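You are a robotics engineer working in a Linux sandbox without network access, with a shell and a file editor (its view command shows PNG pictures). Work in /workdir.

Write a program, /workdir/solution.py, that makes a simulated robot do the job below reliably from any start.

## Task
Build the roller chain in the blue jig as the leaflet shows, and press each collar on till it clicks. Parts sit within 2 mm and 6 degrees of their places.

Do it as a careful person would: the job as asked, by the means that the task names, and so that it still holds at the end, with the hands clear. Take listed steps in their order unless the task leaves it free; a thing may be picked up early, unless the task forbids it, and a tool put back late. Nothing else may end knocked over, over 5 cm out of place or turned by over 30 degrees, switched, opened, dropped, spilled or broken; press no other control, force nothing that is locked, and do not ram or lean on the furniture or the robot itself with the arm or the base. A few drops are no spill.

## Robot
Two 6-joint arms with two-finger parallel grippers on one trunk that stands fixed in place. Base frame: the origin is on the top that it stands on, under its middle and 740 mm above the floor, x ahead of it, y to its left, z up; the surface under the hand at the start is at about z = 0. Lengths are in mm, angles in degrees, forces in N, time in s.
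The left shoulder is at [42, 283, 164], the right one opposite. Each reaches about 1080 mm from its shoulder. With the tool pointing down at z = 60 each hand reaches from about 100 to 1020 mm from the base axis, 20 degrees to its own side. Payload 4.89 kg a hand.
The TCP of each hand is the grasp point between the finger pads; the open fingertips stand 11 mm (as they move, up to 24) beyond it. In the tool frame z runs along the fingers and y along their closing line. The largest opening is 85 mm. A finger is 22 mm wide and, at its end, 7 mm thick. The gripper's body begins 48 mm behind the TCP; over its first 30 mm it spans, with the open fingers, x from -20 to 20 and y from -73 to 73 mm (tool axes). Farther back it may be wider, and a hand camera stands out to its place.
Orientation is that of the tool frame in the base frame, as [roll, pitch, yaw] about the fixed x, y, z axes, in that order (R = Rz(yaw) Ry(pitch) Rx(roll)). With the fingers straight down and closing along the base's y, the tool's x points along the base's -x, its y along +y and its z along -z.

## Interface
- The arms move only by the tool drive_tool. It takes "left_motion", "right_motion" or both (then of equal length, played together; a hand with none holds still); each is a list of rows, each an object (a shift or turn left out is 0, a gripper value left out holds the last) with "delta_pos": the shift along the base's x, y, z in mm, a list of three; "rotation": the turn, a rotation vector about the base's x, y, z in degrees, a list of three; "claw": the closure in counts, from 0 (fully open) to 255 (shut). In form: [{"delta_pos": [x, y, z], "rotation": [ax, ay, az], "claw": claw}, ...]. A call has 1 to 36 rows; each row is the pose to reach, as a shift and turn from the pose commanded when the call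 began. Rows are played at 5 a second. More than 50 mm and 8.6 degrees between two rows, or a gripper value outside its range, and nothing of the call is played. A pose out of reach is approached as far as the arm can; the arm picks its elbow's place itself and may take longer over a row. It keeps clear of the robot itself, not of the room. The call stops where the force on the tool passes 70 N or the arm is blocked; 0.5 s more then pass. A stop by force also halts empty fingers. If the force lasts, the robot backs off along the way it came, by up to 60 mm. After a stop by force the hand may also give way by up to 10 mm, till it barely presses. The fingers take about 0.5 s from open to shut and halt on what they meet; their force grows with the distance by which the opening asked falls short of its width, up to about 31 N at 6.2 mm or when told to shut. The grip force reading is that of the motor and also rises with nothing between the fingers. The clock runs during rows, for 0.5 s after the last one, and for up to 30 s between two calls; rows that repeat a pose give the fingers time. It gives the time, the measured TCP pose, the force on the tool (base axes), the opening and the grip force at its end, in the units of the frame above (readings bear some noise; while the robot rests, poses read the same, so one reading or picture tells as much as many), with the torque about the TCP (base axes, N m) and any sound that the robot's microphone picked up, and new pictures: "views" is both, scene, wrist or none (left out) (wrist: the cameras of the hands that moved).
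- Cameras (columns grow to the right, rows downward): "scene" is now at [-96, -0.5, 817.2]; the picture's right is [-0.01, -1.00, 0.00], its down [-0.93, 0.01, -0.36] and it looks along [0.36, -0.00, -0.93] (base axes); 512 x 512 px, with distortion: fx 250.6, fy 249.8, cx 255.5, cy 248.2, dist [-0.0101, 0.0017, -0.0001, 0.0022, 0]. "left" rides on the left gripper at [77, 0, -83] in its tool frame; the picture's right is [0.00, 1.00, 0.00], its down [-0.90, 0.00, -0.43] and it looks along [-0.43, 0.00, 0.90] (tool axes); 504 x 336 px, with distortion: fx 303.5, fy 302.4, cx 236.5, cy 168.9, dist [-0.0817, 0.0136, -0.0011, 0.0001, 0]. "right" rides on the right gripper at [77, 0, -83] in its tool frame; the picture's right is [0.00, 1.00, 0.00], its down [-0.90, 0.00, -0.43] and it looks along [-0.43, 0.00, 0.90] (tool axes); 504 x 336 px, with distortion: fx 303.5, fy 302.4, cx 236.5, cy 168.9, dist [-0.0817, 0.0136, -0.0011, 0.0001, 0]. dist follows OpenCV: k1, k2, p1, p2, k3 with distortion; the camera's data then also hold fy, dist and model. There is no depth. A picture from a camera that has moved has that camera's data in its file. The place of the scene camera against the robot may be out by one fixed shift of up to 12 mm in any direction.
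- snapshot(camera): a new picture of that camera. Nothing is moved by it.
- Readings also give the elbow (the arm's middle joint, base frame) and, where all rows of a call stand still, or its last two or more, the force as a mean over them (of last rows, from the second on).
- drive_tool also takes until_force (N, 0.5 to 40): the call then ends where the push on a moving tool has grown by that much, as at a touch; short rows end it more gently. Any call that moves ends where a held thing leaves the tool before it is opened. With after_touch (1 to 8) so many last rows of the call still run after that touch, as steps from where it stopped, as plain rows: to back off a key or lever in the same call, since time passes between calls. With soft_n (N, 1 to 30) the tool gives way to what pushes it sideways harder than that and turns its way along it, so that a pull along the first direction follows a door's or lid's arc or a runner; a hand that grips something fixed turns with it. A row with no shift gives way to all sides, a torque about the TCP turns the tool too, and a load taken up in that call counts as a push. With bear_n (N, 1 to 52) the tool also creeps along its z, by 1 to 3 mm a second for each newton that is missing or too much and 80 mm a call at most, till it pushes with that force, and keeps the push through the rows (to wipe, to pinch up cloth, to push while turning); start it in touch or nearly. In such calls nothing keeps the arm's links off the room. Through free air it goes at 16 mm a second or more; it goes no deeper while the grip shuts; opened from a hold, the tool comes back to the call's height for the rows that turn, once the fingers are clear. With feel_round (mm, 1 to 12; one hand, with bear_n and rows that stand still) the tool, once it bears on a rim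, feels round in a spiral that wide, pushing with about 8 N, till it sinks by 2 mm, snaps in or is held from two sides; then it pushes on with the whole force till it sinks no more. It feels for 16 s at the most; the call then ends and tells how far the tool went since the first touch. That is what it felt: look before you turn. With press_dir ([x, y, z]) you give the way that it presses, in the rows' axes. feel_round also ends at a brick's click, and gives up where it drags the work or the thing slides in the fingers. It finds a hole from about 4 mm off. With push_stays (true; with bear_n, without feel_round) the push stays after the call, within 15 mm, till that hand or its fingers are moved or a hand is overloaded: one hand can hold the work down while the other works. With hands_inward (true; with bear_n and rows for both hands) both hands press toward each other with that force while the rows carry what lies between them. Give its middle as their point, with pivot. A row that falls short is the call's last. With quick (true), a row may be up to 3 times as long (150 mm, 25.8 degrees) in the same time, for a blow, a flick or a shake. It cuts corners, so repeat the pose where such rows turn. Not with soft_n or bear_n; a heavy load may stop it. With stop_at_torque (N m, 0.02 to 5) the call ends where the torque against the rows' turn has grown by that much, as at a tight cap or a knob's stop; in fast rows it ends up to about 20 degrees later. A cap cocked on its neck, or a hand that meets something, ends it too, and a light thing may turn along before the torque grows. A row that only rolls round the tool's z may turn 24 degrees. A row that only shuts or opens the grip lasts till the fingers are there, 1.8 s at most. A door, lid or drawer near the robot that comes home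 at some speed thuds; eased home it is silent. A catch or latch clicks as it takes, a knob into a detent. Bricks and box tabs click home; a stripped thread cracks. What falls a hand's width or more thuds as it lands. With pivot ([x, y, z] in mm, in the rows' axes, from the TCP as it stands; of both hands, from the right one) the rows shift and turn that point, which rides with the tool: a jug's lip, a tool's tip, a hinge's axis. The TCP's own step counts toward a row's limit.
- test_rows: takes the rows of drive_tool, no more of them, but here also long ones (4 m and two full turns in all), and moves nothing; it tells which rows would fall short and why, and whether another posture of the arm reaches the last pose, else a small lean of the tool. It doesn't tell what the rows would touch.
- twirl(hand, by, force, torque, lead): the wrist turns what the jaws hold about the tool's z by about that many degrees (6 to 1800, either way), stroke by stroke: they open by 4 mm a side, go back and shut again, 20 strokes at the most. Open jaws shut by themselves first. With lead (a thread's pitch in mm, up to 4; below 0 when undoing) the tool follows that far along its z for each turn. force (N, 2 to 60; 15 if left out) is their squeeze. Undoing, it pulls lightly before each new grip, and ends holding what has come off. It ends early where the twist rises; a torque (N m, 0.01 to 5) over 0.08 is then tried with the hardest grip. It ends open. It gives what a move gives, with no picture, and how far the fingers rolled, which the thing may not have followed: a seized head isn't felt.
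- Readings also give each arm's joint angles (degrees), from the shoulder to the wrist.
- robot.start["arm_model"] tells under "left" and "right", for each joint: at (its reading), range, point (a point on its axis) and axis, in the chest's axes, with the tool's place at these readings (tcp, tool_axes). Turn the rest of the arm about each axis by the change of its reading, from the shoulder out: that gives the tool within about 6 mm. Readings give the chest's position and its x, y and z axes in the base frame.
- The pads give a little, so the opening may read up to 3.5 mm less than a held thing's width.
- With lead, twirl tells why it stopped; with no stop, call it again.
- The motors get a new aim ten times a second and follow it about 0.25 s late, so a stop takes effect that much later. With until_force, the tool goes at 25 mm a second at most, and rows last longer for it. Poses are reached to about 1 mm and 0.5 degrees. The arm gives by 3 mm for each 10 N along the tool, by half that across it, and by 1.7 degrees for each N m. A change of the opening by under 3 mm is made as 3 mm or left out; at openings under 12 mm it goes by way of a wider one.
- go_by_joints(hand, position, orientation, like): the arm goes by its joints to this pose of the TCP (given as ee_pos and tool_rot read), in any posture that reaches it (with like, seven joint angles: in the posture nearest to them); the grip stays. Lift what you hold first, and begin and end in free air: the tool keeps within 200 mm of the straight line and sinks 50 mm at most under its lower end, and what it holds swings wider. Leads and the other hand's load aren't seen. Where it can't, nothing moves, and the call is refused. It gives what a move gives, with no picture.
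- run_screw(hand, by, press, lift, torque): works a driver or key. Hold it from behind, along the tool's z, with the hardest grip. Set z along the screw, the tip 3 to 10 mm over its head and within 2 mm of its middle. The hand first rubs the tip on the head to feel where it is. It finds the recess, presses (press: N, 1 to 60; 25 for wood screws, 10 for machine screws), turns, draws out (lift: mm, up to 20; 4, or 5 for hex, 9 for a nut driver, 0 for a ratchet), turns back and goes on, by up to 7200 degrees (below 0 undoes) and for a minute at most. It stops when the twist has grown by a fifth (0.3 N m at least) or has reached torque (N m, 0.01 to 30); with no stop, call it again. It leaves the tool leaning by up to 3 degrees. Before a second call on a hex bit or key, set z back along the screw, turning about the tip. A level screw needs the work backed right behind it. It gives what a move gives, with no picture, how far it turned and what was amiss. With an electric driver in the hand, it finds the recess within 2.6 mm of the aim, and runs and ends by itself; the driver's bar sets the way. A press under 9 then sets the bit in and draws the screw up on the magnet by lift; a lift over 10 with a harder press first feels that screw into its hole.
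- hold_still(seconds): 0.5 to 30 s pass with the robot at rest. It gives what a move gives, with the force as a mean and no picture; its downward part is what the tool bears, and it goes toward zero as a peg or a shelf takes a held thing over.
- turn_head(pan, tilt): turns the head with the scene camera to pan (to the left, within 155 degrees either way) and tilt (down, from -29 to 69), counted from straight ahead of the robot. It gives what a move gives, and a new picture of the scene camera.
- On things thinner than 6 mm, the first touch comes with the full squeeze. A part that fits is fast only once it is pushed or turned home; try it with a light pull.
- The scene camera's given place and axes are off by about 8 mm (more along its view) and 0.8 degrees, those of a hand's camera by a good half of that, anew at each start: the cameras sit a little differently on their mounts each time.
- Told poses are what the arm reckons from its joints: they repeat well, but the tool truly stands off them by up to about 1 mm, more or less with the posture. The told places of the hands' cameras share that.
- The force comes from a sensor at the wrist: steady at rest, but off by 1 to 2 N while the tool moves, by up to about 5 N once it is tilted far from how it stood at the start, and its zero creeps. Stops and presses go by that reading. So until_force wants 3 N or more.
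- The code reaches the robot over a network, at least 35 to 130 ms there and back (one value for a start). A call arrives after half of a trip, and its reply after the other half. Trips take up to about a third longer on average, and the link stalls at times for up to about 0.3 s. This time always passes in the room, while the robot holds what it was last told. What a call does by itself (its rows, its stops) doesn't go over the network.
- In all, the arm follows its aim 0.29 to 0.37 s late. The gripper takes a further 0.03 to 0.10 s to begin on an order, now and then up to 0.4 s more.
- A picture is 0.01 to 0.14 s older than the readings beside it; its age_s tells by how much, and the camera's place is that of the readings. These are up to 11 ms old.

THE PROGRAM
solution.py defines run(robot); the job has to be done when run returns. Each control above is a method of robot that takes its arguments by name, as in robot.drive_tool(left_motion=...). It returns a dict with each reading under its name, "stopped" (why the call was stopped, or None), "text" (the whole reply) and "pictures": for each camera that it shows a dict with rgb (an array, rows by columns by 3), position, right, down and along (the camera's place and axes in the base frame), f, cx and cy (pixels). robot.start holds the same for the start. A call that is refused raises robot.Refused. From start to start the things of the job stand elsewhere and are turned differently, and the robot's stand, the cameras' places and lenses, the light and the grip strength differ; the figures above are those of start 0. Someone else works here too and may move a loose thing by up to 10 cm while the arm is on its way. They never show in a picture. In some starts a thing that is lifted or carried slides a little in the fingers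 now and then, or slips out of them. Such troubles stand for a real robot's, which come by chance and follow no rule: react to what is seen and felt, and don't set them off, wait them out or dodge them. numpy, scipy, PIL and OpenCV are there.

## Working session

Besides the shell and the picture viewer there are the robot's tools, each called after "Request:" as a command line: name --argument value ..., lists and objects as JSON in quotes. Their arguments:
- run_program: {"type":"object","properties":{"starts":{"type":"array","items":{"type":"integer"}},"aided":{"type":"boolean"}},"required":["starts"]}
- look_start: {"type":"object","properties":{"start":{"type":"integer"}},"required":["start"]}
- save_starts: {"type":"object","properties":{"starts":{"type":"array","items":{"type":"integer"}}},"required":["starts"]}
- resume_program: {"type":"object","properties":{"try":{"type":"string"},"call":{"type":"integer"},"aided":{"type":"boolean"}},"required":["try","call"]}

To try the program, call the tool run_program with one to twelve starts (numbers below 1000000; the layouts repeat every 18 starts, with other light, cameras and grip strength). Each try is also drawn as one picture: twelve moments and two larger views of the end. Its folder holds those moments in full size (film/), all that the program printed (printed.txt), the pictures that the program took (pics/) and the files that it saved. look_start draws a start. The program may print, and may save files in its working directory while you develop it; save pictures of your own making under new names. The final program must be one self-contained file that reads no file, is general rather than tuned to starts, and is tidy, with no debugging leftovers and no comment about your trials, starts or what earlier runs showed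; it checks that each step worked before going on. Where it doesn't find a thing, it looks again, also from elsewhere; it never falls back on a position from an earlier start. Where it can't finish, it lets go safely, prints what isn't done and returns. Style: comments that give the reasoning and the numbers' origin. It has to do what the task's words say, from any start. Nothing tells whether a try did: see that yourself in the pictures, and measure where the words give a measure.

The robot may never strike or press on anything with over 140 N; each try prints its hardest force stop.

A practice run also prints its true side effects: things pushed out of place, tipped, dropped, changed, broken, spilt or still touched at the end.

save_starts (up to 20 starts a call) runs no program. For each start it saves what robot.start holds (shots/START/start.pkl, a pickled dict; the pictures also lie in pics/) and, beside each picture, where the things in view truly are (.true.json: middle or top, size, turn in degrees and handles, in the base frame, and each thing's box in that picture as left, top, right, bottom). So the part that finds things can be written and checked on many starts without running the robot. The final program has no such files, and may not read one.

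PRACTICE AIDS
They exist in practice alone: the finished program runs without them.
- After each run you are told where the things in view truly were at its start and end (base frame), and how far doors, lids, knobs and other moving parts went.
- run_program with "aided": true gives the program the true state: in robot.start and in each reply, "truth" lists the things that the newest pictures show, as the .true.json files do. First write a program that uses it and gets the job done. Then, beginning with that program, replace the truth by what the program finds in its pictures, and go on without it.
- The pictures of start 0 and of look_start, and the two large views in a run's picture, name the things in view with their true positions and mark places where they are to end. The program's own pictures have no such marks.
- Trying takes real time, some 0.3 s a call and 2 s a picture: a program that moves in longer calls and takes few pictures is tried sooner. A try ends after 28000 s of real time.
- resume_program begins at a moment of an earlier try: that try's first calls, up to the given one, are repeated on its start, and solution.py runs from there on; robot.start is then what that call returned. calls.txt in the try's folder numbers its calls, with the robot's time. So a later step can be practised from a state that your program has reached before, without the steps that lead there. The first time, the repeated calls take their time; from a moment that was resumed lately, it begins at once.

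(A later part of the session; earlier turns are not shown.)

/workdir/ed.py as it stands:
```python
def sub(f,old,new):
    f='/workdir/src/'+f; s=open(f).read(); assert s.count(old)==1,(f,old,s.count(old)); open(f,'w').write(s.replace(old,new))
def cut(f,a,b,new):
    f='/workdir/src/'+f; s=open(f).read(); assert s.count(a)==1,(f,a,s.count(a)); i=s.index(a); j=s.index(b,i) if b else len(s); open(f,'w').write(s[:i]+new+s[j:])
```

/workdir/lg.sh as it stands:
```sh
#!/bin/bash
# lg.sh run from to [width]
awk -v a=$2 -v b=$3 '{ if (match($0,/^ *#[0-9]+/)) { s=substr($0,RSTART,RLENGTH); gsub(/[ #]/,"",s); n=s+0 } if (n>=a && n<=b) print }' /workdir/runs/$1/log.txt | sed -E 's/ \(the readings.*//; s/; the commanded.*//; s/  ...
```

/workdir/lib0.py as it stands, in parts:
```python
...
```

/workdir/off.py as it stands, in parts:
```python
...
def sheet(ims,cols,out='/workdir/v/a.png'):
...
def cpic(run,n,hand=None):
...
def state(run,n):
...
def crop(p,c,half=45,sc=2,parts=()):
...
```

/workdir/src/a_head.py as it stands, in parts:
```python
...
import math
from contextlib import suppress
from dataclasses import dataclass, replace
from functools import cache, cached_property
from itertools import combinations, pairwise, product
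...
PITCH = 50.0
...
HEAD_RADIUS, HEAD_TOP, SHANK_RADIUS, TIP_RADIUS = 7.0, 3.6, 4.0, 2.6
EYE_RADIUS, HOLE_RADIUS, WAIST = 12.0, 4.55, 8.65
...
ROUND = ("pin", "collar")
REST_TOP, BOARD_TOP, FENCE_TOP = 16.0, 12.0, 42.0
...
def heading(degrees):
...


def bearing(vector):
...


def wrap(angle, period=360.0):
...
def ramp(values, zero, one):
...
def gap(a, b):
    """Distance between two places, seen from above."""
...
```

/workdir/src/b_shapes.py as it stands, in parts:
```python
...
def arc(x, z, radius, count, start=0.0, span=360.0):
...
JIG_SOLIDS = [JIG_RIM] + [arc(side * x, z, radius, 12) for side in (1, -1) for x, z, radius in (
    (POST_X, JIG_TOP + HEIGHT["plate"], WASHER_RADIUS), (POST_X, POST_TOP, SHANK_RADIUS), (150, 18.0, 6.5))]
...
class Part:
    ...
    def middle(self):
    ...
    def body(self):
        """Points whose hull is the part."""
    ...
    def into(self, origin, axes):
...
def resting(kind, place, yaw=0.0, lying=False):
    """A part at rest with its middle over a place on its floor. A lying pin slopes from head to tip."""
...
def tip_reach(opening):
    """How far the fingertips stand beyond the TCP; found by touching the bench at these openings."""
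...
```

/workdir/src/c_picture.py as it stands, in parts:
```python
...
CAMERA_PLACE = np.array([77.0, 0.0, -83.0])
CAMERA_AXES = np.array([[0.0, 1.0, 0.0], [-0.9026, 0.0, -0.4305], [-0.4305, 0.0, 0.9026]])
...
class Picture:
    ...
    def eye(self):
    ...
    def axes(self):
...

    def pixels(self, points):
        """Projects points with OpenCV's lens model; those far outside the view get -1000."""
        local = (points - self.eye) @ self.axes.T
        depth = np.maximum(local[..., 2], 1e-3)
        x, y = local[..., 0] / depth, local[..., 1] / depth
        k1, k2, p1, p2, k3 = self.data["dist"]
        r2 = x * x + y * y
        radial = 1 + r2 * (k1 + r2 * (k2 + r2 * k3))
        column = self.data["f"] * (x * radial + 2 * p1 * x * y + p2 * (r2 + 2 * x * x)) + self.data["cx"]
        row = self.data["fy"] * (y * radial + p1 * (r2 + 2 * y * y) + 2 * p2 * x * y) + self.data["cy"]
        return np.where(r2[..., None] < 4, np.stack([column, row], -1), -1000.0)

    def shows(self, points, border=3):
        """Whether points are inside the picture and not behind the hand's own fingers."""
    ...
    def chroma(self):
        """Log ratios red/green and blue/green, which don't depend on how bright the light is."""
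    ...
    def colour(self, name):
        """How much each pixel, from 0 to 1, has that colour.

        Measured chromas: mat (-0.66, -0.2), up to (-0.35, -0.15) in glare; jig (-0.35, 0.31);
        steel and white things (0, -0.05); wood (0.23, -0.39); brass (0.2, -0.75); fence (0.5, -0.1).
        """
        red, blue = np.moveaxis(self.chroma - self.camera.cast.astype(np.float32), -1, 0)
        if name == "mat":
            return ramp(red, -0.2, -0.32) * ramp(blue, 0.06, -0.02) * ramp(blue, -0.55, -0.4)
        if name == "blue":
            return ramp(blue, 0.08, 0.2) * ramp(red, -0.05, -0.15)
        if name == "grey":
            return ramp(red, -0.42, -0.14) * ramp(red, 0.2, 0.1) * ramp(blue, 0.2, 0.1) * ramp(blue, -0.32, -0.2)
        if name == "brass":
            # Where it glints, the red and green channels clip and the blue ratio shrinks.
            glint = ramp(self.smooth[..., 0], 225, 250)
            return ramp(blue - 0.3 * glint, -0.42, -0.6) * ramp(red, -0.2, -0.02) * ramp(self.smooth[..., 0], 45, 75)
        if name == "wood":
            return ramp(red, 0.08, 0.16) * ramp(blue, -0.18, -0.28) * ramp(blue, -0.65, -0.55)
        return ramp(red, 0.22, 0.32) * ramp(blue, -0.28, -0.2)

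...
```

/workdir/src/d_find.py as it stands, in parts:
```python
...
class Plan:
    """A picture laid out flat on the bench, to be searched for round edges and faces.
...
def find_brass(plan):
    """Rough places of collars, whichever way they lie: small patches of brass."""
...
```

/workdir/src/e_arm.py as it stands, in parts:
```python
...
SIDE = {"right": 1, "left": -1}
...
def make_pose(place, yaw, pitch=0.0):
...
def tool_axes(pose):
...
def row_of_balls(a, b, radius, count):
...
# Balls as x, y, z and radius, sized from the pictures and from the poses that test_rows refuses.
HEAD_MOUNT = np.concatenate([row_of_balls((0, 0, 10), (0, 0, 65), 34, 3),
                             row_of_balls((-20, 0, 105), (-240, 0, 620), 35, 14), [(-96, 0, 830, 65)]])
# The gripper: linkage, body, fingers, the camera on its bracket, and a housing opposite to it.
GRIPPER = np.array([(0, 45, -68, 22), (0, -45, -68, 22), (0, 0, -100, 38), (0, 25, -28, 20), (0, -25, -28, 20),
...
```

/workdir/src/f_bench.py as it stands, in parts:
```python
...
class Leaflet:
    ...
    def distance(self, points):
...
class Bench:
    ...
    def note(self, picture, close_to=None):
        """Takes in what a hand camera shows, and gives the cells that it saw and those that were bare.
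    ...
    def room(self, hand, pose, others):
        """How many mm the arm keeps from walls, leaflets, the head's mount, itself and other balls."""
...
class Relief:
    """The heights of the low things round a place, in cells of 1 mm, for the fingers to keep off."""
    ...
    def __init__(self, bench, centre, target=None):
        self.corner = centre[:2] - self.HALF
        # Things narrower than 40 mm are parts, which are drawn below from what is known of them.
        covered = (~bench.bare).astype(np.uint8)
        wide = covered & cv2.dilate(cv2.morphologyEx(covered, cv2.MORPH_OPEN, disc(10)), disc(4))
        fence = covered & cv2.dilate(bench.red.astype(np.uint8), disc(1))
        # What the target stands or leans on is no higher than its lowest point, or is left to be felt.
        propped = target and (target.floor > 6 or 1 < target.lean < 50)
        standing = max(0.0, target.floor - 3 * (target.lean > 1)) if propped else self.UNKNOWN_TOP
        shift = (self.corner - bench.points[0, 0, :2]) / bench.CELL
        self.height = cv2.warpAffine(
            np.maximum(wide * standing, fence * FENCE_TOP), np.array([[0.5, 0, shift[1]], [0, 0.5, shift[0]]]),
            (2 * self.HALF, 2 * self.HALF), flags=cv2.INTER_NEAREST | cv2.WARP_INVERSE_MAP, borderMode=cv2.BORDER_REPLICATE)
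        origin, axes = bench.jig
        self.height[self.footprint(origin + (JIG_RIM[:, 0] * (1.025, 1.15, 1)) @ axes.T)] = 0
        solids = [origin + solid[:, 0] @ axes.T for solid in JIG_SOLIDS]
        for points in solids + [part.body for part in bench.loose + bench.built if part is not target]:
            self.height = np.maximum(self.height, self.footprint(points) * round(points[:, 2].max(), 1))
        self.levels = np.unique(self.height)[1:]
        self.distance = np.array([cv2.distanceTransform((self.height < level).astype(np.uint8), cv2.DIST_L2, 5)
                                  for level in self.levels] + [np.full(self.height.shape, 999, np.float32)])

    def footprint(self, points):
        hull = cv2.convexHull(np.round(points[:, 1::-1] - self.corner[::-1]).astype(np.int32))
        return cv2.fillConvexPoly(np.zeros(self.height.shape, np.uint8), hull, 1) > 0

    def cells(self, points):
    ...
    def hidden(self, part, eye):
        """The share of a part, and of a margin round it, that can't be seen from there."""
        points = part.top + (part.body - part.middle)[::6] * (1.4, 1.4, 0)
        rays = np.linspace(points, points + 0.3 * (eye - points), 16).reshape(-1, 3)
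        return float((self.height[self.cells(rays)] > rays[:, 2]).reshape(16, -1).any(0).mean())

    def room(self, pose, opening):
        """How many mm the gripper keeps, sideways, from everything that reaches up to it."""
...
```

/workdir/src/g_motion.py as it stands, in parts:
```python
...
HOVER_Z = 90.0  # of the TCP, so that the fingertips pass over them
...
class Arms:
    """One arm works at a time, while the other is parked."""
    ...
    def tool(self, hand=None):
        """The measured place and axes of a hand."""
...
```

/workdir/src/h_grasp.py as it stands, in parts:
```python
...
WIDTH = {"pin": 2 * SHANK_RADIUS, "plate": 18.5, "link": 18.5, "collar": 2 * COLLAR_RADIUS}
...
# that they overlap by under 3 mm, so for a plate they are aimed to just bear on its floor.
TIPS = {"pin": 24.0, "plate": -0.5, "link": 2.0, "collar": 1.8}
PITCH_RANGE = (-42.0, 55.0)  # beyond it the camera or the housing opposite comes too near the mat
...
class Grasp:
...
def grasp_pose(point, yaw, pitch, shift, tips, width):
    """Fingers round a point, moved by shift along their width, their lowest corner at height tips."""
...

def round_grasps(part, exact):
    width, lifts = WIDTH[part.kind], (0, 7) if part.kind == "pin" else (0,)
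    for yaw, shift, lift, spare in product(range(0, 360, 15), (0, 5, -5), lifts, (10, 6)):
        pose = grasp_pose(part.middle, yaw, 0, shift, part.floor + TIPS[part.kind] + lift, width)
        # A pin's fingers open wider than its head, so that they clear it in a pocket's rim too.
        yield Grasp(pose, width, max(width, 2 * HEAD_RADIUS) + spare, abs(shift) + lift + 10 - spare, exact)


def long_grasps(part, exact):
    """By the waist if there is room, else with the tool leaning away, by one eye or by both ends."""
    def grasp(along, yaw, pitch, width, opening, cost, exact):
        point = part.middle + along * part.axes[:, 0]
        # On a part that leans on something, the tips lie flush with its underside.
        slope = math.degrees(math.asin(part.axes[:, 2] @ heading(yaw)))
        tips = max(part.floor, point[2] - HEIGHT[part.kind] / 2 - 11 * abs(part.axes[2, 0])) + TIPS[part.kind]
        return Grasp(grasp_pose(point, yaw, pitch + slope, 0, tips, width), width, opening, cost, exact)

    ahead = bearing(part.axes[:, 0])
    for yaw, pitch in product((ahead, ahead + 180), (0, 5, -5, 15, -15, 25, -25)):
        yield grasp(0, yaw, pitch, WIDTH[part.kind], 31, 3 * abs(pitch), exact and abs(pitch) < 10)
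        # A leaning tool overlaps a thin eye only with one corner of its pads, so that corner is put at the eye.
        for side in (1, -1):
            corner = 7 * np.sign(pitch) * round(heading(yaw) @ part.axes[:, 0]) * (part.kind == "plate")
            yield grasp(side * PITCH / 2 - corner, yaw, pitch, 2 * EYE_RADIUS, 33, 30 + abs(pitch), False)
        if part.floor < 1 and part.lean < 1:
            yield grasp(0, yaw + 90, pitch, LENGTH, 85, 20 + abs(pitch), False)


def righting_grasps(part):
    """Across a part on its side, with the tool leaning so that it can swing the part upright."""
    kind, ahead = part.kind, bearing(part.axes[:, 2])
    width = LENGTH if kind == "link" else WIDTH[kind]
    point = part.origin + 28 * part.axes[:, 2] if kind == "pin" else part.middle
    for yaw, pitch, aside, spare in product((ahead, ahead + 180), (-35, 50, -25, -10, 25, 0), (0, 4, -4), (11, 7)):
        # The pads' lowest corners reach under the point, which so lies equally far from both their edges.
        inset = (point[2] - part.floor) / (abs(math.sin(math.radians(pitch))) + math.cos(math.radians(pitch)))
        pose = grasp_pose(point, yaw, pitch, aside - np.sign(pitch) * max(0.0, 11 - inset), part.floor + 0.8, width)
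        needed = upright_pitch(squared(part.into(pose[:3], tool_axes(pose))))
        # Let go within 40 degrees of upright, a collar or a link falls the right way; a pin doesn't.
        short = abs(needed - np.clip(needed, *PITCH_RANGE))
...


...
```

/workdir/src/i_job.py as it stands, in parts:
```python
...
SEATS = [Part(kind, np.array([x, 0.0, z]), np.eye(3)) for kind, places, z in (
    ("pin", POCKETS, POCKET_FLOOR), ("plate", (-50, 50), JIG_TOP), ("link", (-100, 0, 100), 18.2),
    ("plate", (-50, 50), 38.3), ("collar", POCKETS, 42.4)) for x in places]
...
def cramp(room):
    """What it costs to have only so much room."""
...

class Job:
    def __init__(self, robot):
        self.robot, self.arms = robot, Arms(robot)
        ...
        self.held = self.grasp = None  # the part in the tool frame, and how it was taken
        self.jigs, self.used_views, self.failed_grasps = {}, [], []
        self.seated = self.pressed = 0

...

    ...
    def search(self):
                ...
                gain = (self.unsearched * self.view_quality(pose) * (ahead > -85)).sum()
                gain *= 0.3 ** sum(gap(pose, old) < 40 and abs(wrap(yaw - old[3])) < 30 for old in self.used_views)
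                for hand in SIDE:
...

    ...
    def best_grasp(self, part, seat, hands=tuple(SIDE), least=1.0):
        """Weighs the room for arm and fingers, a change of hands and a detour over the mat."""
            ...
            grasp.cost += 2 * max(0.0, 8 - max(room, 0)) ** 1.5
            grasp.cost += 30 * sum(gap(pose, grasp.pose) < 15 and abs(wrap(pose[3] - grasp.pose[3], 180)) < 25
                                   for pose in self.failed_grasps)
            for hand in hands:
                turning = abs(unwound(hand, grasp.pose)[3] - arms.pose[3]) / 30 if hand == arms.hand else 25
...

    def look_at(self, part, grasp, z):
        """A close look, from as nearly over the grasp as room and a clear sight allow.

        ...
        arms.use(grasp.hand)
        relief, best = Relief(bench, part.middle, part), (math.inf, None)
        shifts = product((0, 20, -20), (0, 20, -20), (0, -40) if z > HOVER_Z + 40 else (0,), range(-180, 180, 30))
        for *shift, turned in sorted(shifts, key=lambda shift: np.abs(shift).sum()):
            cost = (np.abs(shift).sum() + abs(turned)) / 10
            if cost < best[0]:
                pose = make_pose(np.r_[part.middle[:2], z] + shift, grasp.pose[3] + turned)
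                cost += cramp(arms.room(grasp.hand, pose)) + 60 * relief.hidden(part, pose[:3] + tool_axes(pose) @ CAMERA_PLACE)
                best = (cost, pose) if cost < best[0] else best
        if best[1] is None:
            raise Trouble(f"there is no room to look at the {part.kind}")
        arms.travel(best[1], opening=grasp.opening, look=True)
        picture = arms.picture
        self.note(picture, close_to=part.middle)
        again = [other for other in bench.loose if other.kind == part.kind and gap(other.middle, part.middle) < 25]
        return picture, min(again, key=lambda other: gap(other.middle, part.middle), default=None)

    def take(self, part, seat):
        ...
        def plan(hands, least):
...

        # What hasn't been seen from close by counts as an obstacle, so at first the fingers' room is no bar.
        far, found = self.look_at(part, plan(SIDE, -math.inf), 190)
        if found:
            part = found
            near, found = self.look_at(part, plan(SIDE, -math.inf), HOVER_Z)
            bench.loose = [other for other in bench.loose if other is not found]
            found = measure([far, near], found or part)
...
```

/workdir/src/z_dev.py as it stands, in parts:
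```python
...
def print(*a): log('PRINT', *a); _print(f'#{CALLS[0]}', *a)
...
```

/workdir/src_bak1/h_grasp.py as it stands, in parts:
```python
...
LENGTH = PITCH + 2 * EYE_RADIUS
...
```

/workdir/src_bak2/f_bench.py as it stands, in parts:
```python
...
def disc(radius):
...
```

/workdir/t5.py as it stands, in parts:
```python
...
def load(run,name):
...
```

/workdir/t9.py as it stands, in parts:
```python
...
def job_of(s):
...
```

View /workdir/v/a.png

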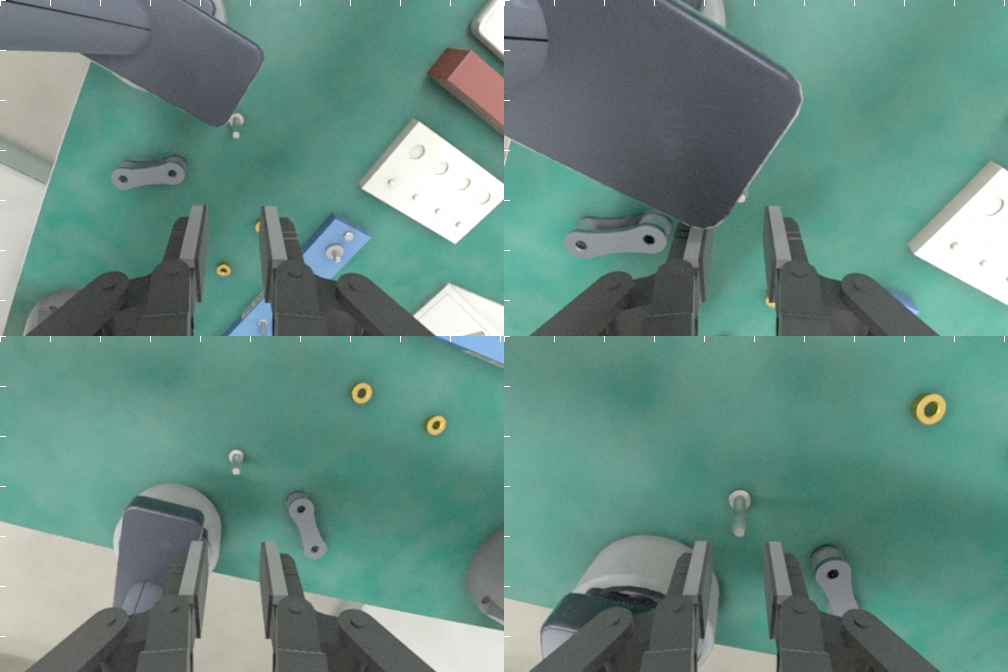

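```bash
cd /workdir && cat > t20.py <<'EOF'
from off import *
P=[cpic('012_start47',n)[0] for n in (91,92,136,137)]
def tri(obs):
    r=least_squares(lambda X:np.concatenate([P[i].pixels(X)-u for i,u in obs]),[50,0,100.]); return r.x.round(),np.abs(r.fun).max().round(1)
print(tri([(0,(262,58)),(1,(298,92)),(2,(128,170))]))
print(tri([(0,(222,126)),(1,(204,227)),(2,(203,184))]))
print(tri([(2,(168,148)),(3,(150,199))]))
for z in (0,20,40):
  for u in ((168,148),(221,195),(113,205)):
    r=least_squares(lambda X:P[2].pixels(np.r_[X,z])-u,[50,0.]); print(z,u,r.x.round(),end='; ')
  print()
j=state('012_start47',194); a=j.arms; b=j.bench
link=[p for p in b.loose if p.kind=='link'][0]; print(link.middle,bearing(link.axes[:,0]),a.hand)
g=j.best_grasp(link,SEATS[8],least=-math.inf); print(g)
for hand in SIDE:
  for z in (26,90,150,190,230):
    print(hand,z,[round(max(-99,a.room(hand,make_pose((*link.middle[:2],z),y)))) for y in range(0,360,30)])
EOF
python3 t20.py; ./lg.sh 012_start47 192 194
```

```text
(array([ 71.,  24., 106.]), np.float64(3.0))
(array([ 72., -25., 103.]), np.float64(2.2))
(array([ 36.,  14., -19.]), np.float64(3.9))
0 (168, 148) [46. 16.]; 0 (221, 195) [  7. -49.]; 0 (113, 205) [-38.  63.]; 
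20 (168, 148) [55. 13.]; 20 (221, 195) [ 19. -47.]; 20 (113, 205) [-23.  57.]; 
40 (168, 148) [64. 10.]; 40 (221, 195) [ 31. -45.]; 40 (113, 205) [-8. 51.]; 
[ 170.08 -354.91   10.15] -90.0821277162152 left
Grasp(pose=array([ 170.13, -321.46,   28.28,  -90.08,  -25.  ]), width=24.0, opening=33, cost=np.float64(136.3687539652239), exact=False, hand='left')
right 26 [-99, -99, -99, -99, -99, -99, -99, -99, -99, -99, -99, -99]
right 90 [-99, -99, -99, -99, -99, -99, -99, -99, -99, -99, -99, -99]
right 150 [-99, -99, -99, -99, -99, -99, -99, -99, -99, -99, -99, -99]
right 190 [-99, -99, -99, -99, -99, -99, -99, -99, -99, -99, -99, -99]
right 230 [-99, -99, -99, -99, -99, -99, -99, -99, -99, -99, -99, -99]
left 26 [-40, -58, -41, -25, -34, -26, -32, -35, -32, -25, -34, -26]
left 90 [-37, -54, -38, -28, -37, -28, -29, -32, -30, -28, -37, -28]
left 150 [-4, -16, -5, -13, -21, -14, 0, -2, 0, -13, -21, -14]
left 190 [11, 14, 11, 2, -2, 2, 11, 14, 11, 2, -2, 2]
left 230 [26, 26, 26, 25, 21, 24, 26, 26, 26, 25, 21, 24]
   #192 t593 l n3 [265.1, -237.5, 87.9] y90 w31.3   PIC
#192 insert (link[0, 0, 28.4] y0 s1.00) -> True
#192 sits (link[0, 0, 28.4] y0 s1.00) -> True
#192 choose (link[100, 0, 28.4] y0 s1.00) -> link[169.6, -354.9, 10.1] y-90 s0.98
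   #193 t598 l n20 [208.4, -310.5, 165.1] y-45 w31.3
   #194 t600 l n8 [189.2, -335.3, 190.2] y-90 w31.3   PIC
#194 look_at (link[169.6, -354.9, 10.1] y-90 s0.98, G(left [169.6, -321.4, 28.3, -90.1, -25] o33 c143 rough), 190) -> (pic, link[170.1, -354.9, 10.1] y-90 s0.98)
#194 look_at (link[170.1, -354.9, 10.1] y-90 s0.98, G(left [170.1, -321.5, 28.3, -90.1, -25] o33 c136 rough), 90.00) RAISED Trouble('there is no room to look at the link')
#194 take (link[169.6, -354.9, 10.1] y-90 s0.98, link[100, 0, 28.4] y0 s1.00) RAISED Trouble('there is no room to look at the link')
PRINT Trying again, as there is no room to look at the link.
```

```bash
cd /workdir && ./lg.sh 012_start38 128 138 170 | grep -vE '^PRINT'; cat > t21.py <<'EOF'
from off import *
j=state('012_start38',137); a=j.arms; b=j.bench
link=[p for p in b.loose if p.kind=='link'][0]; print(link.middle,bearing(link.axes[:,0]),a.hand,[l.values for l in b.leaflets],b.right_wall,b.back_wall)
for hand in SIDE:
  for pitch in (0,25,-25):
    print(hand,pitch,[round(max(-99,a.room(hand,grasp_pose(link.middle,y,pitch,0,7,18)))) for y in 12+np.arange(0,360,90)])
j=state('012_start41',242); a=j.arms; b=j.bench
c=[p for p in b.loose if p.kind=='collar']; print([(x.middle,x.score) for x in c])
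p,L=cpic('012_start41',238); u=p.pixels(np.array([344+6.5,176,9.])).astype(int); print(p.smooth[u[1],u[0]],p.mat_brightness,p.chroma[u[1],u[0]]-p.camera.cast,[(q.middle,q.score) for q in find_brass(Plan(p))])
p,L=cpic('012_start41',242); u=p.pixels(np.array([344+6.5,176,9.])).astype(int); print(p.smooth[u[1],u[0]],p.mat_brightness,p.chroma[u[1],u[0]]-p.camera.cast,[(q.middle,q.score) for q in find_brass(Plan(p))])
R=Relief(b,c[0].middle,c[0]); im=(R.height*5).astype(np.uint8)[120:240,120:240]; im=np.dstack([im]*3); im[58:62,58:62]=(255,0,0)
sheet([cv2.resize(im[::-1,::-1],None,fx=3,fy=3,interpolation=0),crop(p,(344,176,5),60,3)],2)
EOF
python3 t21.py
```

```text
   #128 t396 l n4 [265.1, -38.8, 88.7] y-90 w31.2   PIC
#128 insert (link[0, 0, 28.4] y0 s1.00) -> True
#128 sits (link[0, 0, 28.4] y0 s1.00) -> True
#128 choose (link[100, 0, 28.4] y0 s1.00) -> link[457.3, -288.9, 16.8] y-168 l6 s0.94
   #129 t401 l n18 [457.3, -288.9, 189.4] y12 w31.2   PIC
#129 look_at (link[457.3, -288.9, 16.8] y-168 l6 s0.94, G(left [431.7, -294.3, 30.6, 11.9, -4.3] o33 c114 rough), 190) -> (pic, link[456.9, -292.5, 10.2] y11 s0.96)
   #130 t404 l n5 [456.7, -313, 89.7] y11 w31.2   PIC
#130 look_at (link[456.9, -292.5, 10.2] y11 s0.96, G(left [455.5, -292.8, 27.1, 10.7, -5] o31 c89 E), 90.00) -> (pic, None)
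#130 measure  -> link[456.9, -292.2, 10.2] y11 s0.95
   #131 t408 l n5 [455.9, -292.7, 61.9] y10 w31.2
   #132 t410 l n10 [455.9, -292.5, 27] y10 w31.2 F[0.5, -0.5, 0.8]
   #133 t412 l n4 [456, -292.5, 27] y10 w0.0
   #134 t414 l n4 [455.9, -292.5, 26.9] y10 w30.8
#134 take (link[457.3, -288.9, 16.8] y-168 l6 s0.94, link[100, 0, 28.4] y0 s1.00) RAISED Trouble('the fingers closed to 0 mm, not 18')
   #135 t415 l n4 [455.7, -292.6, 89.6] y10 w30.8
#135 choose (link[100, 0, 28.4] y0 s1.00) -> link[456.9, -292.2, 10.2] y11 s0.95
   #136 t417 l n5 [456.8, -292.8, 189.8] y10 w34.0   PIC
#136 look_at (link[456.9, -292.2, 10.2] y11 s0.95, G(left [430.9, -297, 26.7, 10.5, -5] o33 c115 rough), 190) -> (pic, None)
#136 take (link[456.9, -292.2, 10.2] y11 s0.95, link[100, 0, 28.4] y0 s1.00) RAISED Trouble("the link isn't where it was")
   #137 t420 l n3 [456.8, -292.8, 189.7] y10 w34.0
#137 choose (link[100, 0, 28.4] y0 s1.00) -> link[547.9, -287.5, 10.2] y-168 s0.95
#137 take (link[547.9, -287.5, 10.2] y-168 s0.00, link[100, 0, 28.4] y0 s1.00) RAISED Trouble('there is no room to take the link')
   #138 t422 l n3 [456.8, -292.8, 189.7] y10 w34.0
#138 choose (link[100, 0, 28.4] y0 s1.00) -> link[547.9, -287.5, 10.2] y-168 s0.00
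#138 take (link[547.9, -287.5, 10.2] y-168 s0.00, link[100, 0, 28.4] y0 s1.00) RAISED Trouble('there is no room to take the link')
[ 547.86 -287.5    10.15] -167.86157879254077 left [array([439.78, -38.17,  -0.39]), array([525.44, 518.93,   1.93])] -540.0 728.0
right 0 [-22, -21, -22, -24]
right 25 [-26, -39, -19, -22]
right -25 [-19, -22, -99, -39]
left 0 [-36, -36, -36, -36]
left 25 [-99, -39, -19, -99]
left -25 [-19, -99, -99, -39]
[(array([344.21, 175.23,   4.5 ]), 0)]
[74.49 59.46 23.04] 70.311279296875 [ 0.22 -0.83] [(array([345.26, 167.25,   8.5 ]), 0.6118370294570923)]
[63.41 46.59 12.88] 59.321102142333984 [ 0.29 -1.05] []
```

View /workdir/v/a.png

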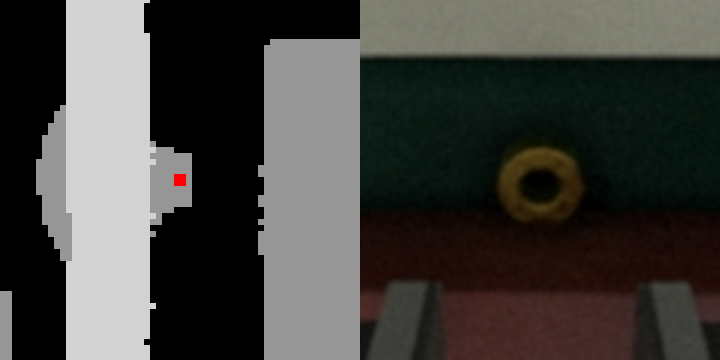

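```bash
cd /workdir && python3 - <<'EOF'
from ed import *
sub('c_picture.py','ramp(self.smooth[..., 0], 45, 75)','ramp(self.smooth[..., 0], 28, 48)')
sub('h_grasp.py','''"plate": -0.5, "link": 2.0''','''"plate": -0.5, "link": 7.0''')
sub('e_arm.py','''HEAD_MOUNT = np.concatenate([row_of_balls((0, 0, 10), (0, 0, 65), 34, 3),
''','''HEAD_MOUNT = np.concatenate([[(0, 0, 0, 58)], row_of_balls((-10, 0, 75), (48, 0, 80), 35, 4),
''')
sub('e_arm.py','''# The gripper: linkage''','''# The mount's foot and the block on it, as their tops.
MOUNT_SOLIDS = [arc(0, 30, 58, 16)[:, 0], np.array([(x, y, 105.0) for x in (-50, 73) for y in (-27, 27)])]
# The gripper: linkage''')
sub('f_bench.py','''        solids = [origin + solid[:, 0] @ axes.T for solid in JIG_SOLIDS]
''','''        solids = [origin + solid[:, 0] @ axes.T for solid in JIG_SOLIDS] + MOUNT_SOLIDS
''')
cut('f_bench.py','''        # Things narrower than 40 mm are parts''','''        origin, axes = bench.jig
''','''        # Things narrower than 40 mm are parts, which are drawn below from what is known of them.
        covered = (~bench.bare).astype(np.uint8)
        wide = covered & cv2.dilate(cv2.morphologyEx(covered, cv2.MORPH_OPEN, disc(10)), disc(4))
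        fence = covered & cv2.dilate(bench.red.astype(np.uint8), disc(1))
        wide, fence = (cv2.warpAffine(
            mask, np.c_[np.eye(2), (self.corner - bench.points[0, 0, :2])[::-1]] / bench.CELL, (2 * self.HALF,) * 2,
            flags=cv2.INTER_NEAREST | cv2.WARP_INVERSE_MAP, borderMode=cv2.BORDER_REPLICATE) for mask in (wide, fence))
        # What the target stands or leans on is no higher than its lowest point, or is left to be felt.
        propped = target and (target.floor > 6 or 1 < target.lean < 50)
        standing = max(0.0, target.floor - 3 * (target.lean > 1)) if propped else self.UNKNOWN_TOP
        if target and not propped:
            wide[cv2.dilate(self.footprint(target.body).astype(np.uint8), disc(7)) > 0] = 0
        self.height = np.maximum(wide * standing, fence * FENCE_TOP)
''')
sub('f_bench.py','''        return cv2.fillConvexPoly(np.zeros(self.height.shape, np.uint8), hull, 1) > 0''','''        return cv2.fillConvexPoly(np.zeros((2 * self.HALF,) * 2, np.uint8), hull, 1) > 0''')
sub('f_bench.py','''points + 0.3 * (eye - points), 16).reshape(-1, 3)
        return float((self.height[self.cells(rays)] > rays[:, 2]).reshape(16, -1).any(0).mean())''','''points + 0.6 * (eye - points), 30).reshape(-1, 3)
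        return float((self.height[self.cells(rays)] > rays[:, 2]).reshape(30, -1).any(0).mean())''')
sub('c_picture.py','''    def pixels(self, points):
''','''    def foreseen(self, tool, opening):
        """The same hand camera at another (place, axes) of its hand, to tell what it would show."""
        view = copy(self)
        view.data = {**self.data, "position": tool[0] + tool[1] @ CAMERA_PLACE}
        view.told_axes, view.tool, view.opening = CAMERA_AXES @ tool[1].T, tool, opening
        return view

    def pixels(self, points):
''')
sub('a_head.py','from contextlib import suppress\n','from contextlib import suppress\nfrom copy import copy\n')
cut('i_job.py','''        relief, best = Relief(bench, part.middle, part), (math.inf, None)''','''        if best[1] is None:''','''        relief, best = Relief(bench, part.middle, part), (math.inf, None)
        aside, lower = (0, 20, -20, 45, -45, 70, -70), (0, -40) if z > HOVER_Z + 40 else (0, 30)
        offsets = np.array(list(product(aside, aside, lower, range(-180, 180, 30), {0, grasp.pose[4]})))
        for offset in sorted(offsets, key=lambda offset: abs(offset).sum()):
            pose, cost = make_pose((*part.middle[:2], z), grasp.pose[3]) + offset, abs(offset).sum() / 10
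            if cost < best[0]:
                cost += cramp(arms.room(grasp.hand, pose)) + 20 * like(pose, self.failed_views, 50, 50)
            if cost < best[0]:
                view = bench.overviews[-1].foreseen((pose[:3], tool_axes(pose)), grasp.opening)
                cost += 80 * (relief.hidden(part, view.eye) + 1 - view.shows(part.body, border=15).mean())
                best = (cost, pose) if cost < best[0] else best
''')
sub('i_job.py','''        picture = arms.picture
        self.note(picture, close_to=part.middle)
''','''        self.failed_views.append(best[1])
        picture = arms.picture
        self.note(picture, close_to=part.middle)
''')
sub('i_job.py','''        far, found = self.look_at(part, plan(SIDE, -math.inf), 190)
''','''        earlier = list(self.failed_views)
        far, found = self.look_at(part, plan(SIDE, -math.inf), 190)
''')
sub('i_job.py','''        part = found
        bench.loose.append(part)
''','''        part, self.failed_views = found, earlier
        bench.loose.append(part)
''')
sub('i_job.py','''        self.jigs, self.used_views, self.failed_grasps = {}, [], []''','''        self.jigs, self.used_views, self.failed_views, self.failed_grasps = {}, [], [], []''')
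sub('i_job.py','''class Job:
''','''def like(pose, others, distance, angle):
    """How many of the other poses are within that distance and that yaw of this one."""
    return sum(np.linalg.norm(pose[:3] - other[:3]) < distance and abs(wrap(pose[3] - other[3])) < angle for other in others)


class Job:
''')
sub('i_job.py','''0.3 ** sum(gap(pose, old) < 40 and abs(wrap(yaw - old[3])) < 30 for old in self.used_views)''','''0.3 ** like(pose, self.used_views, 40, 30)''')
sub('i_job.py','''            grasp.cost += 30 * sum(gap(pose, grasp.pose) < 15 and abs(wrap(pose[3] - grasp.pose[3], 180)) < 25
                                   for pose in self.failed_grasps)
''','''            grasp.cost += 30 * like(grasp.pose, self.failed_grasps, 15, 25)
''')
cut('h_grasp.py','def round_grasps(part, exact):','def long_grasps(part, exact):','''def round_grasps(part, exact):
    """From any side; in a tight place with the part off the pads' middle, or with the tool leaning."""
    width, lifts = WIDTH[part.kind], (0, 7) if part.kind == "pin" else (0,)
    upright = product((0,), (0, 5, -5), lifts, (10, 6))
    leaning = [(pitch, -6 * np.sign(pitch) * shifted, 0, 8) for pitch in (15, -15, 30, -30) for shifted in (0, 1)]
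    for (pitch, shift, lift, spare), yaw in product([*upright, *leaning], range(0, 360, 15)):
        pose = grasp_pose(part.middle, yaw, pitch, shift, part.floor + TIPS[part.kind] + lift, width)
        # A pin's fingers open wider than its head, so that they clear it in a pocket's rim too.
        yield Grasp(pose, width, max(width, 2 * HEAD_RADIUS) + spare, abs(pitch) + abs(shift) + lift + 10 - spare,
                    exact and pitch == 0)


''')
EOF
cat > t18.py <<'EOF'
from off import *
p=resting('collar',np.zeros(3),0)
for g in round_grasps(p,False):
    if g.pose[3]==0 and g.pose[4]:
        A=tool_axes(g.pose); print(g.pose,[ (g.pose[:3]+A@np.array([x,0,tip_reach(g.width)])).round(1) for x in (11,-11)], p.into(g.pose[:3],A).middle)
EOF
python3 t18.py; cat t9.py | head -30
```

```text
[ 6.33  0.   28.12  0.   15.  ] [array([-10.6,   0. ,   7.5]), array([10.7,  0. ,  1.8])] [-0.   -0.   24.45]
[ 0.12  0.   28.12  0.   15.  ] [array([-16.8,   0. ,   7.5]), array([4.5, 0. , 1.8])] [-6.   -0.   22.84]
[ -6.33   0.    28.12   0.   -15.  ] [array([-10.7,   0. ,   1.8]), array([10.6,  0. ,  7.5])] [ 0.    0.   24.45]
[ -0.12   0.    28.12   0.   -15.  ] [array([-4.5,  0. ,  1.8]), array([16.8,  0. ,  7.5])] [ 6.    0.   22.84]
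[13.77  0.   28.34  0.   30.  ] [array([-7.9,  0. , 12.8]), array([11.1,  0. ,  1.8])] [-0.   -0.   27.53]
[ 6.84  0.   28.34  0.   30.  ] [array([-14.8,   0. ,  12.8]), array([4.2, 0. , 1.8])] [-6.   -0.   24.07]
[-13.77   0.    28.34   0.   -30.  ] [array([-11.1,   0. ,   1.8]), array([ 7.9,  0. , 12.8])] [ 0.    0.   27.53]
[ -6.84   0.    28.34   0.   -30.  ] [array([-4.2,  0. ,  1.8]), array([14.8,  0. , 12.8])] [ 6.    0.   24.07]
from t3 import *
class Stub:
    start=pickle.load(open('shots/0/start.pkl','rb'))
def job_of(s):
    F=sorted(glob.glob(f'runs/006_start{s}/pics/*scene.png'))
    sc=pic(F[1],Camera()); jig=S[s][1]; align(sc,jig)
    j=Job(Stub); j.bench=j.arms.bench=B=Bench(sc,jig); j.jigs={'left':jig,'right':jig}
    for p in pics(s): 
        if p.tool[0][2]>150: B.note(p)
    j.arms.hand='left'; j.arms.aims['left']=(jig[0]+100*UP,tool_axes(make_pose((0,0,0),-90)))
    return j
if __name__=='__main__':
  for s in map(int,sys.argv[1:]):
    j=job_of(s); B=j.bench; out=[]; t=time.time()
    for q in list(B.loose):
        if q.kind=='collar':
            B.loose.remove(q); q=q.moved((0,0,(14 if B.on_jig(q) else 0)-q.floor)); B.loose.append(q)
    for q in sorted(B.loose,key=lambda q:q.kind):
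        seat=next(x for x in SEATS if x.kind==q.kind)
        g=j.best_grasp(q,seat,least=-math.inf)
        if g is None: out.append(f'{q.kind[:3]}{q.middle[:2].round().astype(int)} NONE'); continue
        j.arms.hand=g.hand; j.arms.aims[g.hand]=(B.jig[0]+(0,60,100),tool_axes(make_pose((0,0,0),0)))
        try: n=len(j.arms.route(at_height(g.pose,93),93))
        except Trouble: n='NOROUTE'
        j.arms.hand='left'; j.arms.aims['left']=(B.jig[0]+100*UP,tool_axes(make_pose((0,0,0),-90)))
        if g.cost>25 or n not in(1,2): out.append(f'{q.kind[:3]}{q.middle[:2].round().astype(int)} {g.hand[0]} y{wrap(g.pose[3]):.0f} p{g.pose[4]:.0f} c{g.cost:.0f}{"" if g.exact else " rough"} r{j.arms.room(g.hand,g.pose):.0f} f{Relief(B,q.middle,q).room(g.pose,g.opening):.0f} n{n}')
    print(s,len(B.loose),round(time.time()-t,1),' | '.join(out))
```

```bash
cd /workdir && python3 - <<'EOF'
from ed import *
sub('h_grasp.py','''    leaning = [(pitch, -6 * np.sign(pitch) * shifted, 0, 8) for pitch in (15, -15, 30, -30) for shifted in (0, 1)]
''','''    # The more it leans, the nearer the pads' low corner has to be to a collar, to reach down its side.
    leaning = [(side * pitch, side * shift, 0, 8) for pitch, shift in ((8, 6), (15, -3), (30, -7)) for side in (1, -1)]
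''')
cut('h_grasp.py','''    ahead = bearing(part.axes[:, 0])
    for yaw, pitch in product((ahead, ahead + 180), (0, 5''','def righting_grasps(part):','''    ahead, free = bearing(part.axes[:, 0]), part.floor < 1 and part.lean < 1
    for yaw, pitch in product((ahead, ahead + 180), (0, 5, -5, 15, -15, 25, -25, 38, -38)):
        yield grasp(0, yaw, pitch, WIDTH[part.kind], 31, 3 * abs(pitch), exact and abs(pitch) < 10)
        if free:
            yield grasp(0, yaw + 90, pitch, LENGTH, 85, 20 + abs(pitch), False)
        # A leaning tool reaches down an eye only with one corner of its pads, so that corner is put at the eye.
        corner = 7 * np.sign(pitch) * round(heading(yaw) @ part.axes[:, 0])
        # Taken askew, a part on the mat turns square to the pads as they shut.
        for side, askew in product((1, -1), (0, 20, -20, 35, -35) if free else (0,)):
            yield grasp(side * PITCH / 2 - corner, yaw + askew, pitch, 2 * EYE_RADIUS, 33 + abs(askew) / 2,
                        30 + abs(pitch) + 2 * abs(askew), False)


''')
EOF
cat > t22.py <<'EOF'
from t9 import *
for s in map(int,sys.argv[1:]):
    j=job_of(s); B=j.bench; rng=np.random.default_rng(s); out=[]; n=0; t0=time.time()
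    parts=[q for q in B.loose if q.kind!='plate']; 
    for q in parts:
        B.loose.remove(q)
        bare0=B.bare.copy(); B.bare|=np.linalg.norm(B.points[...,:2]-q.middle[:2],axis=2)<(18 if q.kind in ROUND else 0)
        for k in range(5):
            d=heading(rng.uniform(0,360))*rng.uniform(50,100)
            m=resting(q.kind,(q.middle+d)*(1,1,0),bearing(q.axes[:,0]))
            R=Relief(B,m.middle); 
            c=np.round((m.body[:,:2]-B.points[0,0,:2])/2).astype(int)
            if (c<0).any() or (c>=B.bare.shape).any() or m.body[:,0].min()<-25: continue
            if B.bare[tuple(c.T)].mean()<0.97 or R.height[R.cells(m.body)].max()>0 or min(l.distance(m.body).min() for l in B.leaflets)<3: continue
            B.loose.append(m); n+=1
            g=j.best_grasp(m,None,least=1.0); B.loose.remove(m)
            if g is None: out.append(f'{m.kind[:3]}{m.middle[:2].round().astype(int)}y{bearing(m.axes[:,0]):.0f} NONE({"arm" if j.best_grasp(m,None,least=-math.inf) is None else "fingers"})')
        B.loose.append(q); B.bare=bare0
    print(s,n,round(time.time()-t0),' | '.join(out),flush=True)
EOF
(timeout 550 python3 t22.py 19 20 21 23 24 25 > o1.txt 2>&1 & timeout 550 python3 t22.py 26 27 29 31 32 35 > o2.txt 2>&1; wait); cat o1.txt o2.txt | cut -c1-500
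```

```text
19 28 3 
20 35 4 pin[80 42]y0 NONE(arm)
21 36 4 pin[106  -3]y0 NONE(arm) | col[101  30]y0 NONE(arm)
23 29 3 
24 39 4 
25 31 4 col[501 265]y0 NONE(fingers) | col[345 269]y0 NONE(fingers)
26 35 4 col[355 270]y0 NONE(fingers) | col[85 31]y0 NONE(arm)
27 34 4 col[93 11]y0 NONE(arm)
29 33 7 pin[ 91 -25]y0 NONE(arm) | pin[100  25]y0 NONE(arm) | pin[547 -68]y-0 NONE(arm)
31 28 7 lin[ 96 -55]y165 NONE(fingers) | pin[82  1]y0 NONE(arm) | pin[98 25]y0 NONE(arm) | pin[75 36]y0 NONE(arm)
32 35 5 col[91 33]y0 NONE(arm)
35 40 4 pin[ 70 -36]y-0 NONE(arm)
```

```bash
cd /workdir && python3 - <<'EOF'
from ed import *
sub('e_arm.py','''[[(0, 0, 0, 58)], row_of_balls((-10, 0, 75), (48, 0, 80), 35, 4),''','''[row_of_balls((0, 0, 10), (0, 0, 65), 34, 3), row_of_balls((25, 0, 80), (47, 0, 80), 25, 2),''')
EOF
(timeout 550 python3 t22.py 20 21 26 27 > o1.txt 2>&1 & timeout 550 python3 t22.py 29 31 32 35 > o2.txt 2>&1; wait); cat o1.txt o2.txt | cut -c1-500; cat > t21.py <<'EOF'
from off import *
for run,n,kind,seat in (('012_start38',137,'link',8),('012_start41',242,'collar',14),('012_start47',194,'link',8),('012_start49',137,'link',8)):
    j=state(run,n); a=j.arms; b=j.bench; j.failed_grasps=[]
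    a.idle=Arms(type('S',(),{'start':a.reply})).idle
    q=[p for p in b.loose if p.kind==kind][0]
    g=j.best_grasp(q,SEATS[seat]); print(run,q.middle,g, g and (a.room(g.hand,g.pose),Relief(b,q.middle,q).room(g.pose,g.opening)))
EOF
python3 t21.py; python3 - <<'EOF'
from off import *
last=None
for f in sorted(glob.glob('runs/012_start49/c[0-9]*.pkl')):
    L=pickle.load(open(f,'rb'))['L']
    for t in L.get('truth',[]):
        if 'board' in t['name'] and (t['centre'],t['yaw'])!=last: last=(t['centre'],t['yaw']); print(f[-7:-4],last)
EOF
```

```text
20 35 3 
21 36 2 
26 35 4 col[355 270]y0 NONE(fingers) | col[85 31]y0 NONE(arm)
27 34 4 col[93 11]y0 NONE(arm)
29 33 6 pin[ 91 -25]y0 NONE(fingers) | pin[547 -68]y-0 NONE(arm)
31 28 6 lin[ 96 -55]y165 NONE(fingers) | pin[82  1]y0 NONE(arm) | pin[75 36]y0 NONE(arm)
32 35 4 col[91 33]y0 NONE(arm)
35 40 4 pin[ 70 -36]y-0 NONE(arm)
012_start38 [ 547.86 -287.5    10.15] Grasp(pose=array([ 515.42, -300.61,   32.58,   32.14,  -38.  ]), width=24.0, opening=43.0, cost=np.float64(193.51606683169098), exact=False, hand='left') (np.float64(20.10364106552251), 9.0)
012_start41 [344.21 175.23   4.5 ] Grasp(pose=array([344.21, 165.96,  27.39,  90.  ,  -8.  ]), width=17.0, opening=25.0, cost=np.float64(129.91141419142846), exact=False, hand='left') (np.float64(59.0), 1.399999976158142)
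012_start47 [ 170.08 -354.91   10.15] Grasp(pose=array([ 170.12, -326.12,   33.28,  -90.08,  -25.  ]), width=24.0, opening=33.0, cost=np.float64(144.1615235053672), exact=False, hand='left') (18.23217616552651, 37.0)
012_start49 [  13.45 -144.54   10.15] Grasp(pose=array([  15.33, -144.93,   32.13,  168.29,   -5.  ]), width=18.5, opening=31, cost=np.float64(23.49046908609983), exact=np.True_, hand='left') (19.171571113538505, 54.0)
006 ([263.0, 192.0, 9.0], -88.0)
```

```bash
cd /workdir && ./lg.sh 012_start49 149 160 170 | grep -E 'take|look_at'; grep -h -B1 -A0 'left the tool' runs/012_*/log.txt | grep -vE '^--' | sed -E 's/; the commanded.*//; s/stopped in //; s/\([a-z]+ hand\): the held thing left the tool//; s/ l0 / /g' | cut -c1-60,100-220 | grep -v RAISED | grep -v PRINT
```

```text
#149 look_at (link[13.5, -144.7, 10.2] y168 s0.93, G(left [39.4, -150.1, 26.7, 168.3, -5] o33 c115 rough), 190) -> (pic, link[13.4, -144.4, 10.2] y168 s0.95)
#150 look_at (link[13.4, -144.4, 10.2] y168 s0.95, G(left [39.3, -149.8, 26.7, 168.2, -5] o33 c115 rough), 90.00) -> (pic, link[13.7, -144.5, 10.2] y168 s0.92)
#153 take (link[13.5, -144.7, 10.2] y168 s0.93, link[100, 0, 28.4] y0 s1.00) -> link[-24.5, 0, 18.7] y180 l175 s0.90 G(left [39.5, -149.8, 26.7, 168.4, -5] o33 c115 rough
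#158 look_at (link[99.7, -219.8, 10.1] y168 s1.00, G(left [99.7, -219.8, 26.3, 168.3, 0] o31 c2 E), 190) -> (pic, link[99.5, -220.1, 10.2] y168 s0.91)
#159 look_at (link[99.5, -220.1, 10.2] y168 s0.91, G(left [99.5, -220.1, 26.3, 168.2, -0] o31 c2 E), 90.00) -> (pic, link[99.5, -219.9, 10.2] y168 s0.87)
#48 has_slid () -> False
   #49 t166 r n4 [264.7, -66.4, 67.7] y-90 w0.0  TOUCH  row 
#177 take (plate[232.5, -399.6, 18.2] y-100 s0.94, plate[50..0, 24.3] y-0 l175 s0.86 G(left [232.5, -397.2, 40.6, 260.2, -5.0] o31 c37 E)
   #178 t480 l n14 [232.3, -397.3, 95.6] y-100 w0.0  TOUCH P
#195 take (collar[352.6, -78.3, 8.5] y0 s1.00, collar[-75.0,0, 21.1] y90 l180 s0.94 G(left [356.6, -76.2, 26.1, 270.0, 0.0] o27.0 c0 E)
   #196 t524 l n10 [280.3, -192.9, 93.7] y-90 w0.0  TOUCH PI
#94 take (plate[273.1, -354.0, 18.2] y-94 s0.93, plate[50.0,, 22.1] y0 l180 s0.92 G(left [273.8, -353.7, 39.8, 265.8, -0.0] o31 c0 E)
   #95 t265 l n14 [268.8, -172.9, 92.2] y-92 w0.0  TOUCH PIC
#111 take (plate[147.7, -220.3, 2.2] y-22 s1.00, plate[50.0,0, 21.5] y-180 l180 s0.95 G(left [147.7, -220.4, 23.8, -22.1, -0.0] o31 c1 E)
   #112 t311 l n14 [199.2, -141.8, 91.5] y-52 w0.0  TOUCH PI
#119 take (plate[173.0, -183.6, 2.2] y144 s0.96, plate[50.0,0, 22.1] y180 l180 s0.96 G(left [172.9, -183.5, 23.8, -36.1, -0.0] o31 c1 E)
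   #120 t329 l n12 [185.1, -164.7, 92.5] y-43 w0.0  TOUCH PI
#36 take (collar[244.9, 126.0, 8.5] y0 s1.00, None) -> collat [244.7, 118.1, 27.5, 60.4, -25.0] o28.0 c60 rough)
   #37 t169 r n20 [260.6, 101.3, 100.0] y16 w0.0  TOUCH  row
#218 take (collar[365.7, 89.1, 8.5] y0 s0.99, collar[25.0, 0, 21.0] y30 l180 s0.87 G(left [367.4, 89.3, 26.1, 210.0, 0.0] o27.0 c0 E)
   #219 t649 l n11 [267.7, 21.4, 93.1] y-150 w0.0  TOUCH PIC
```

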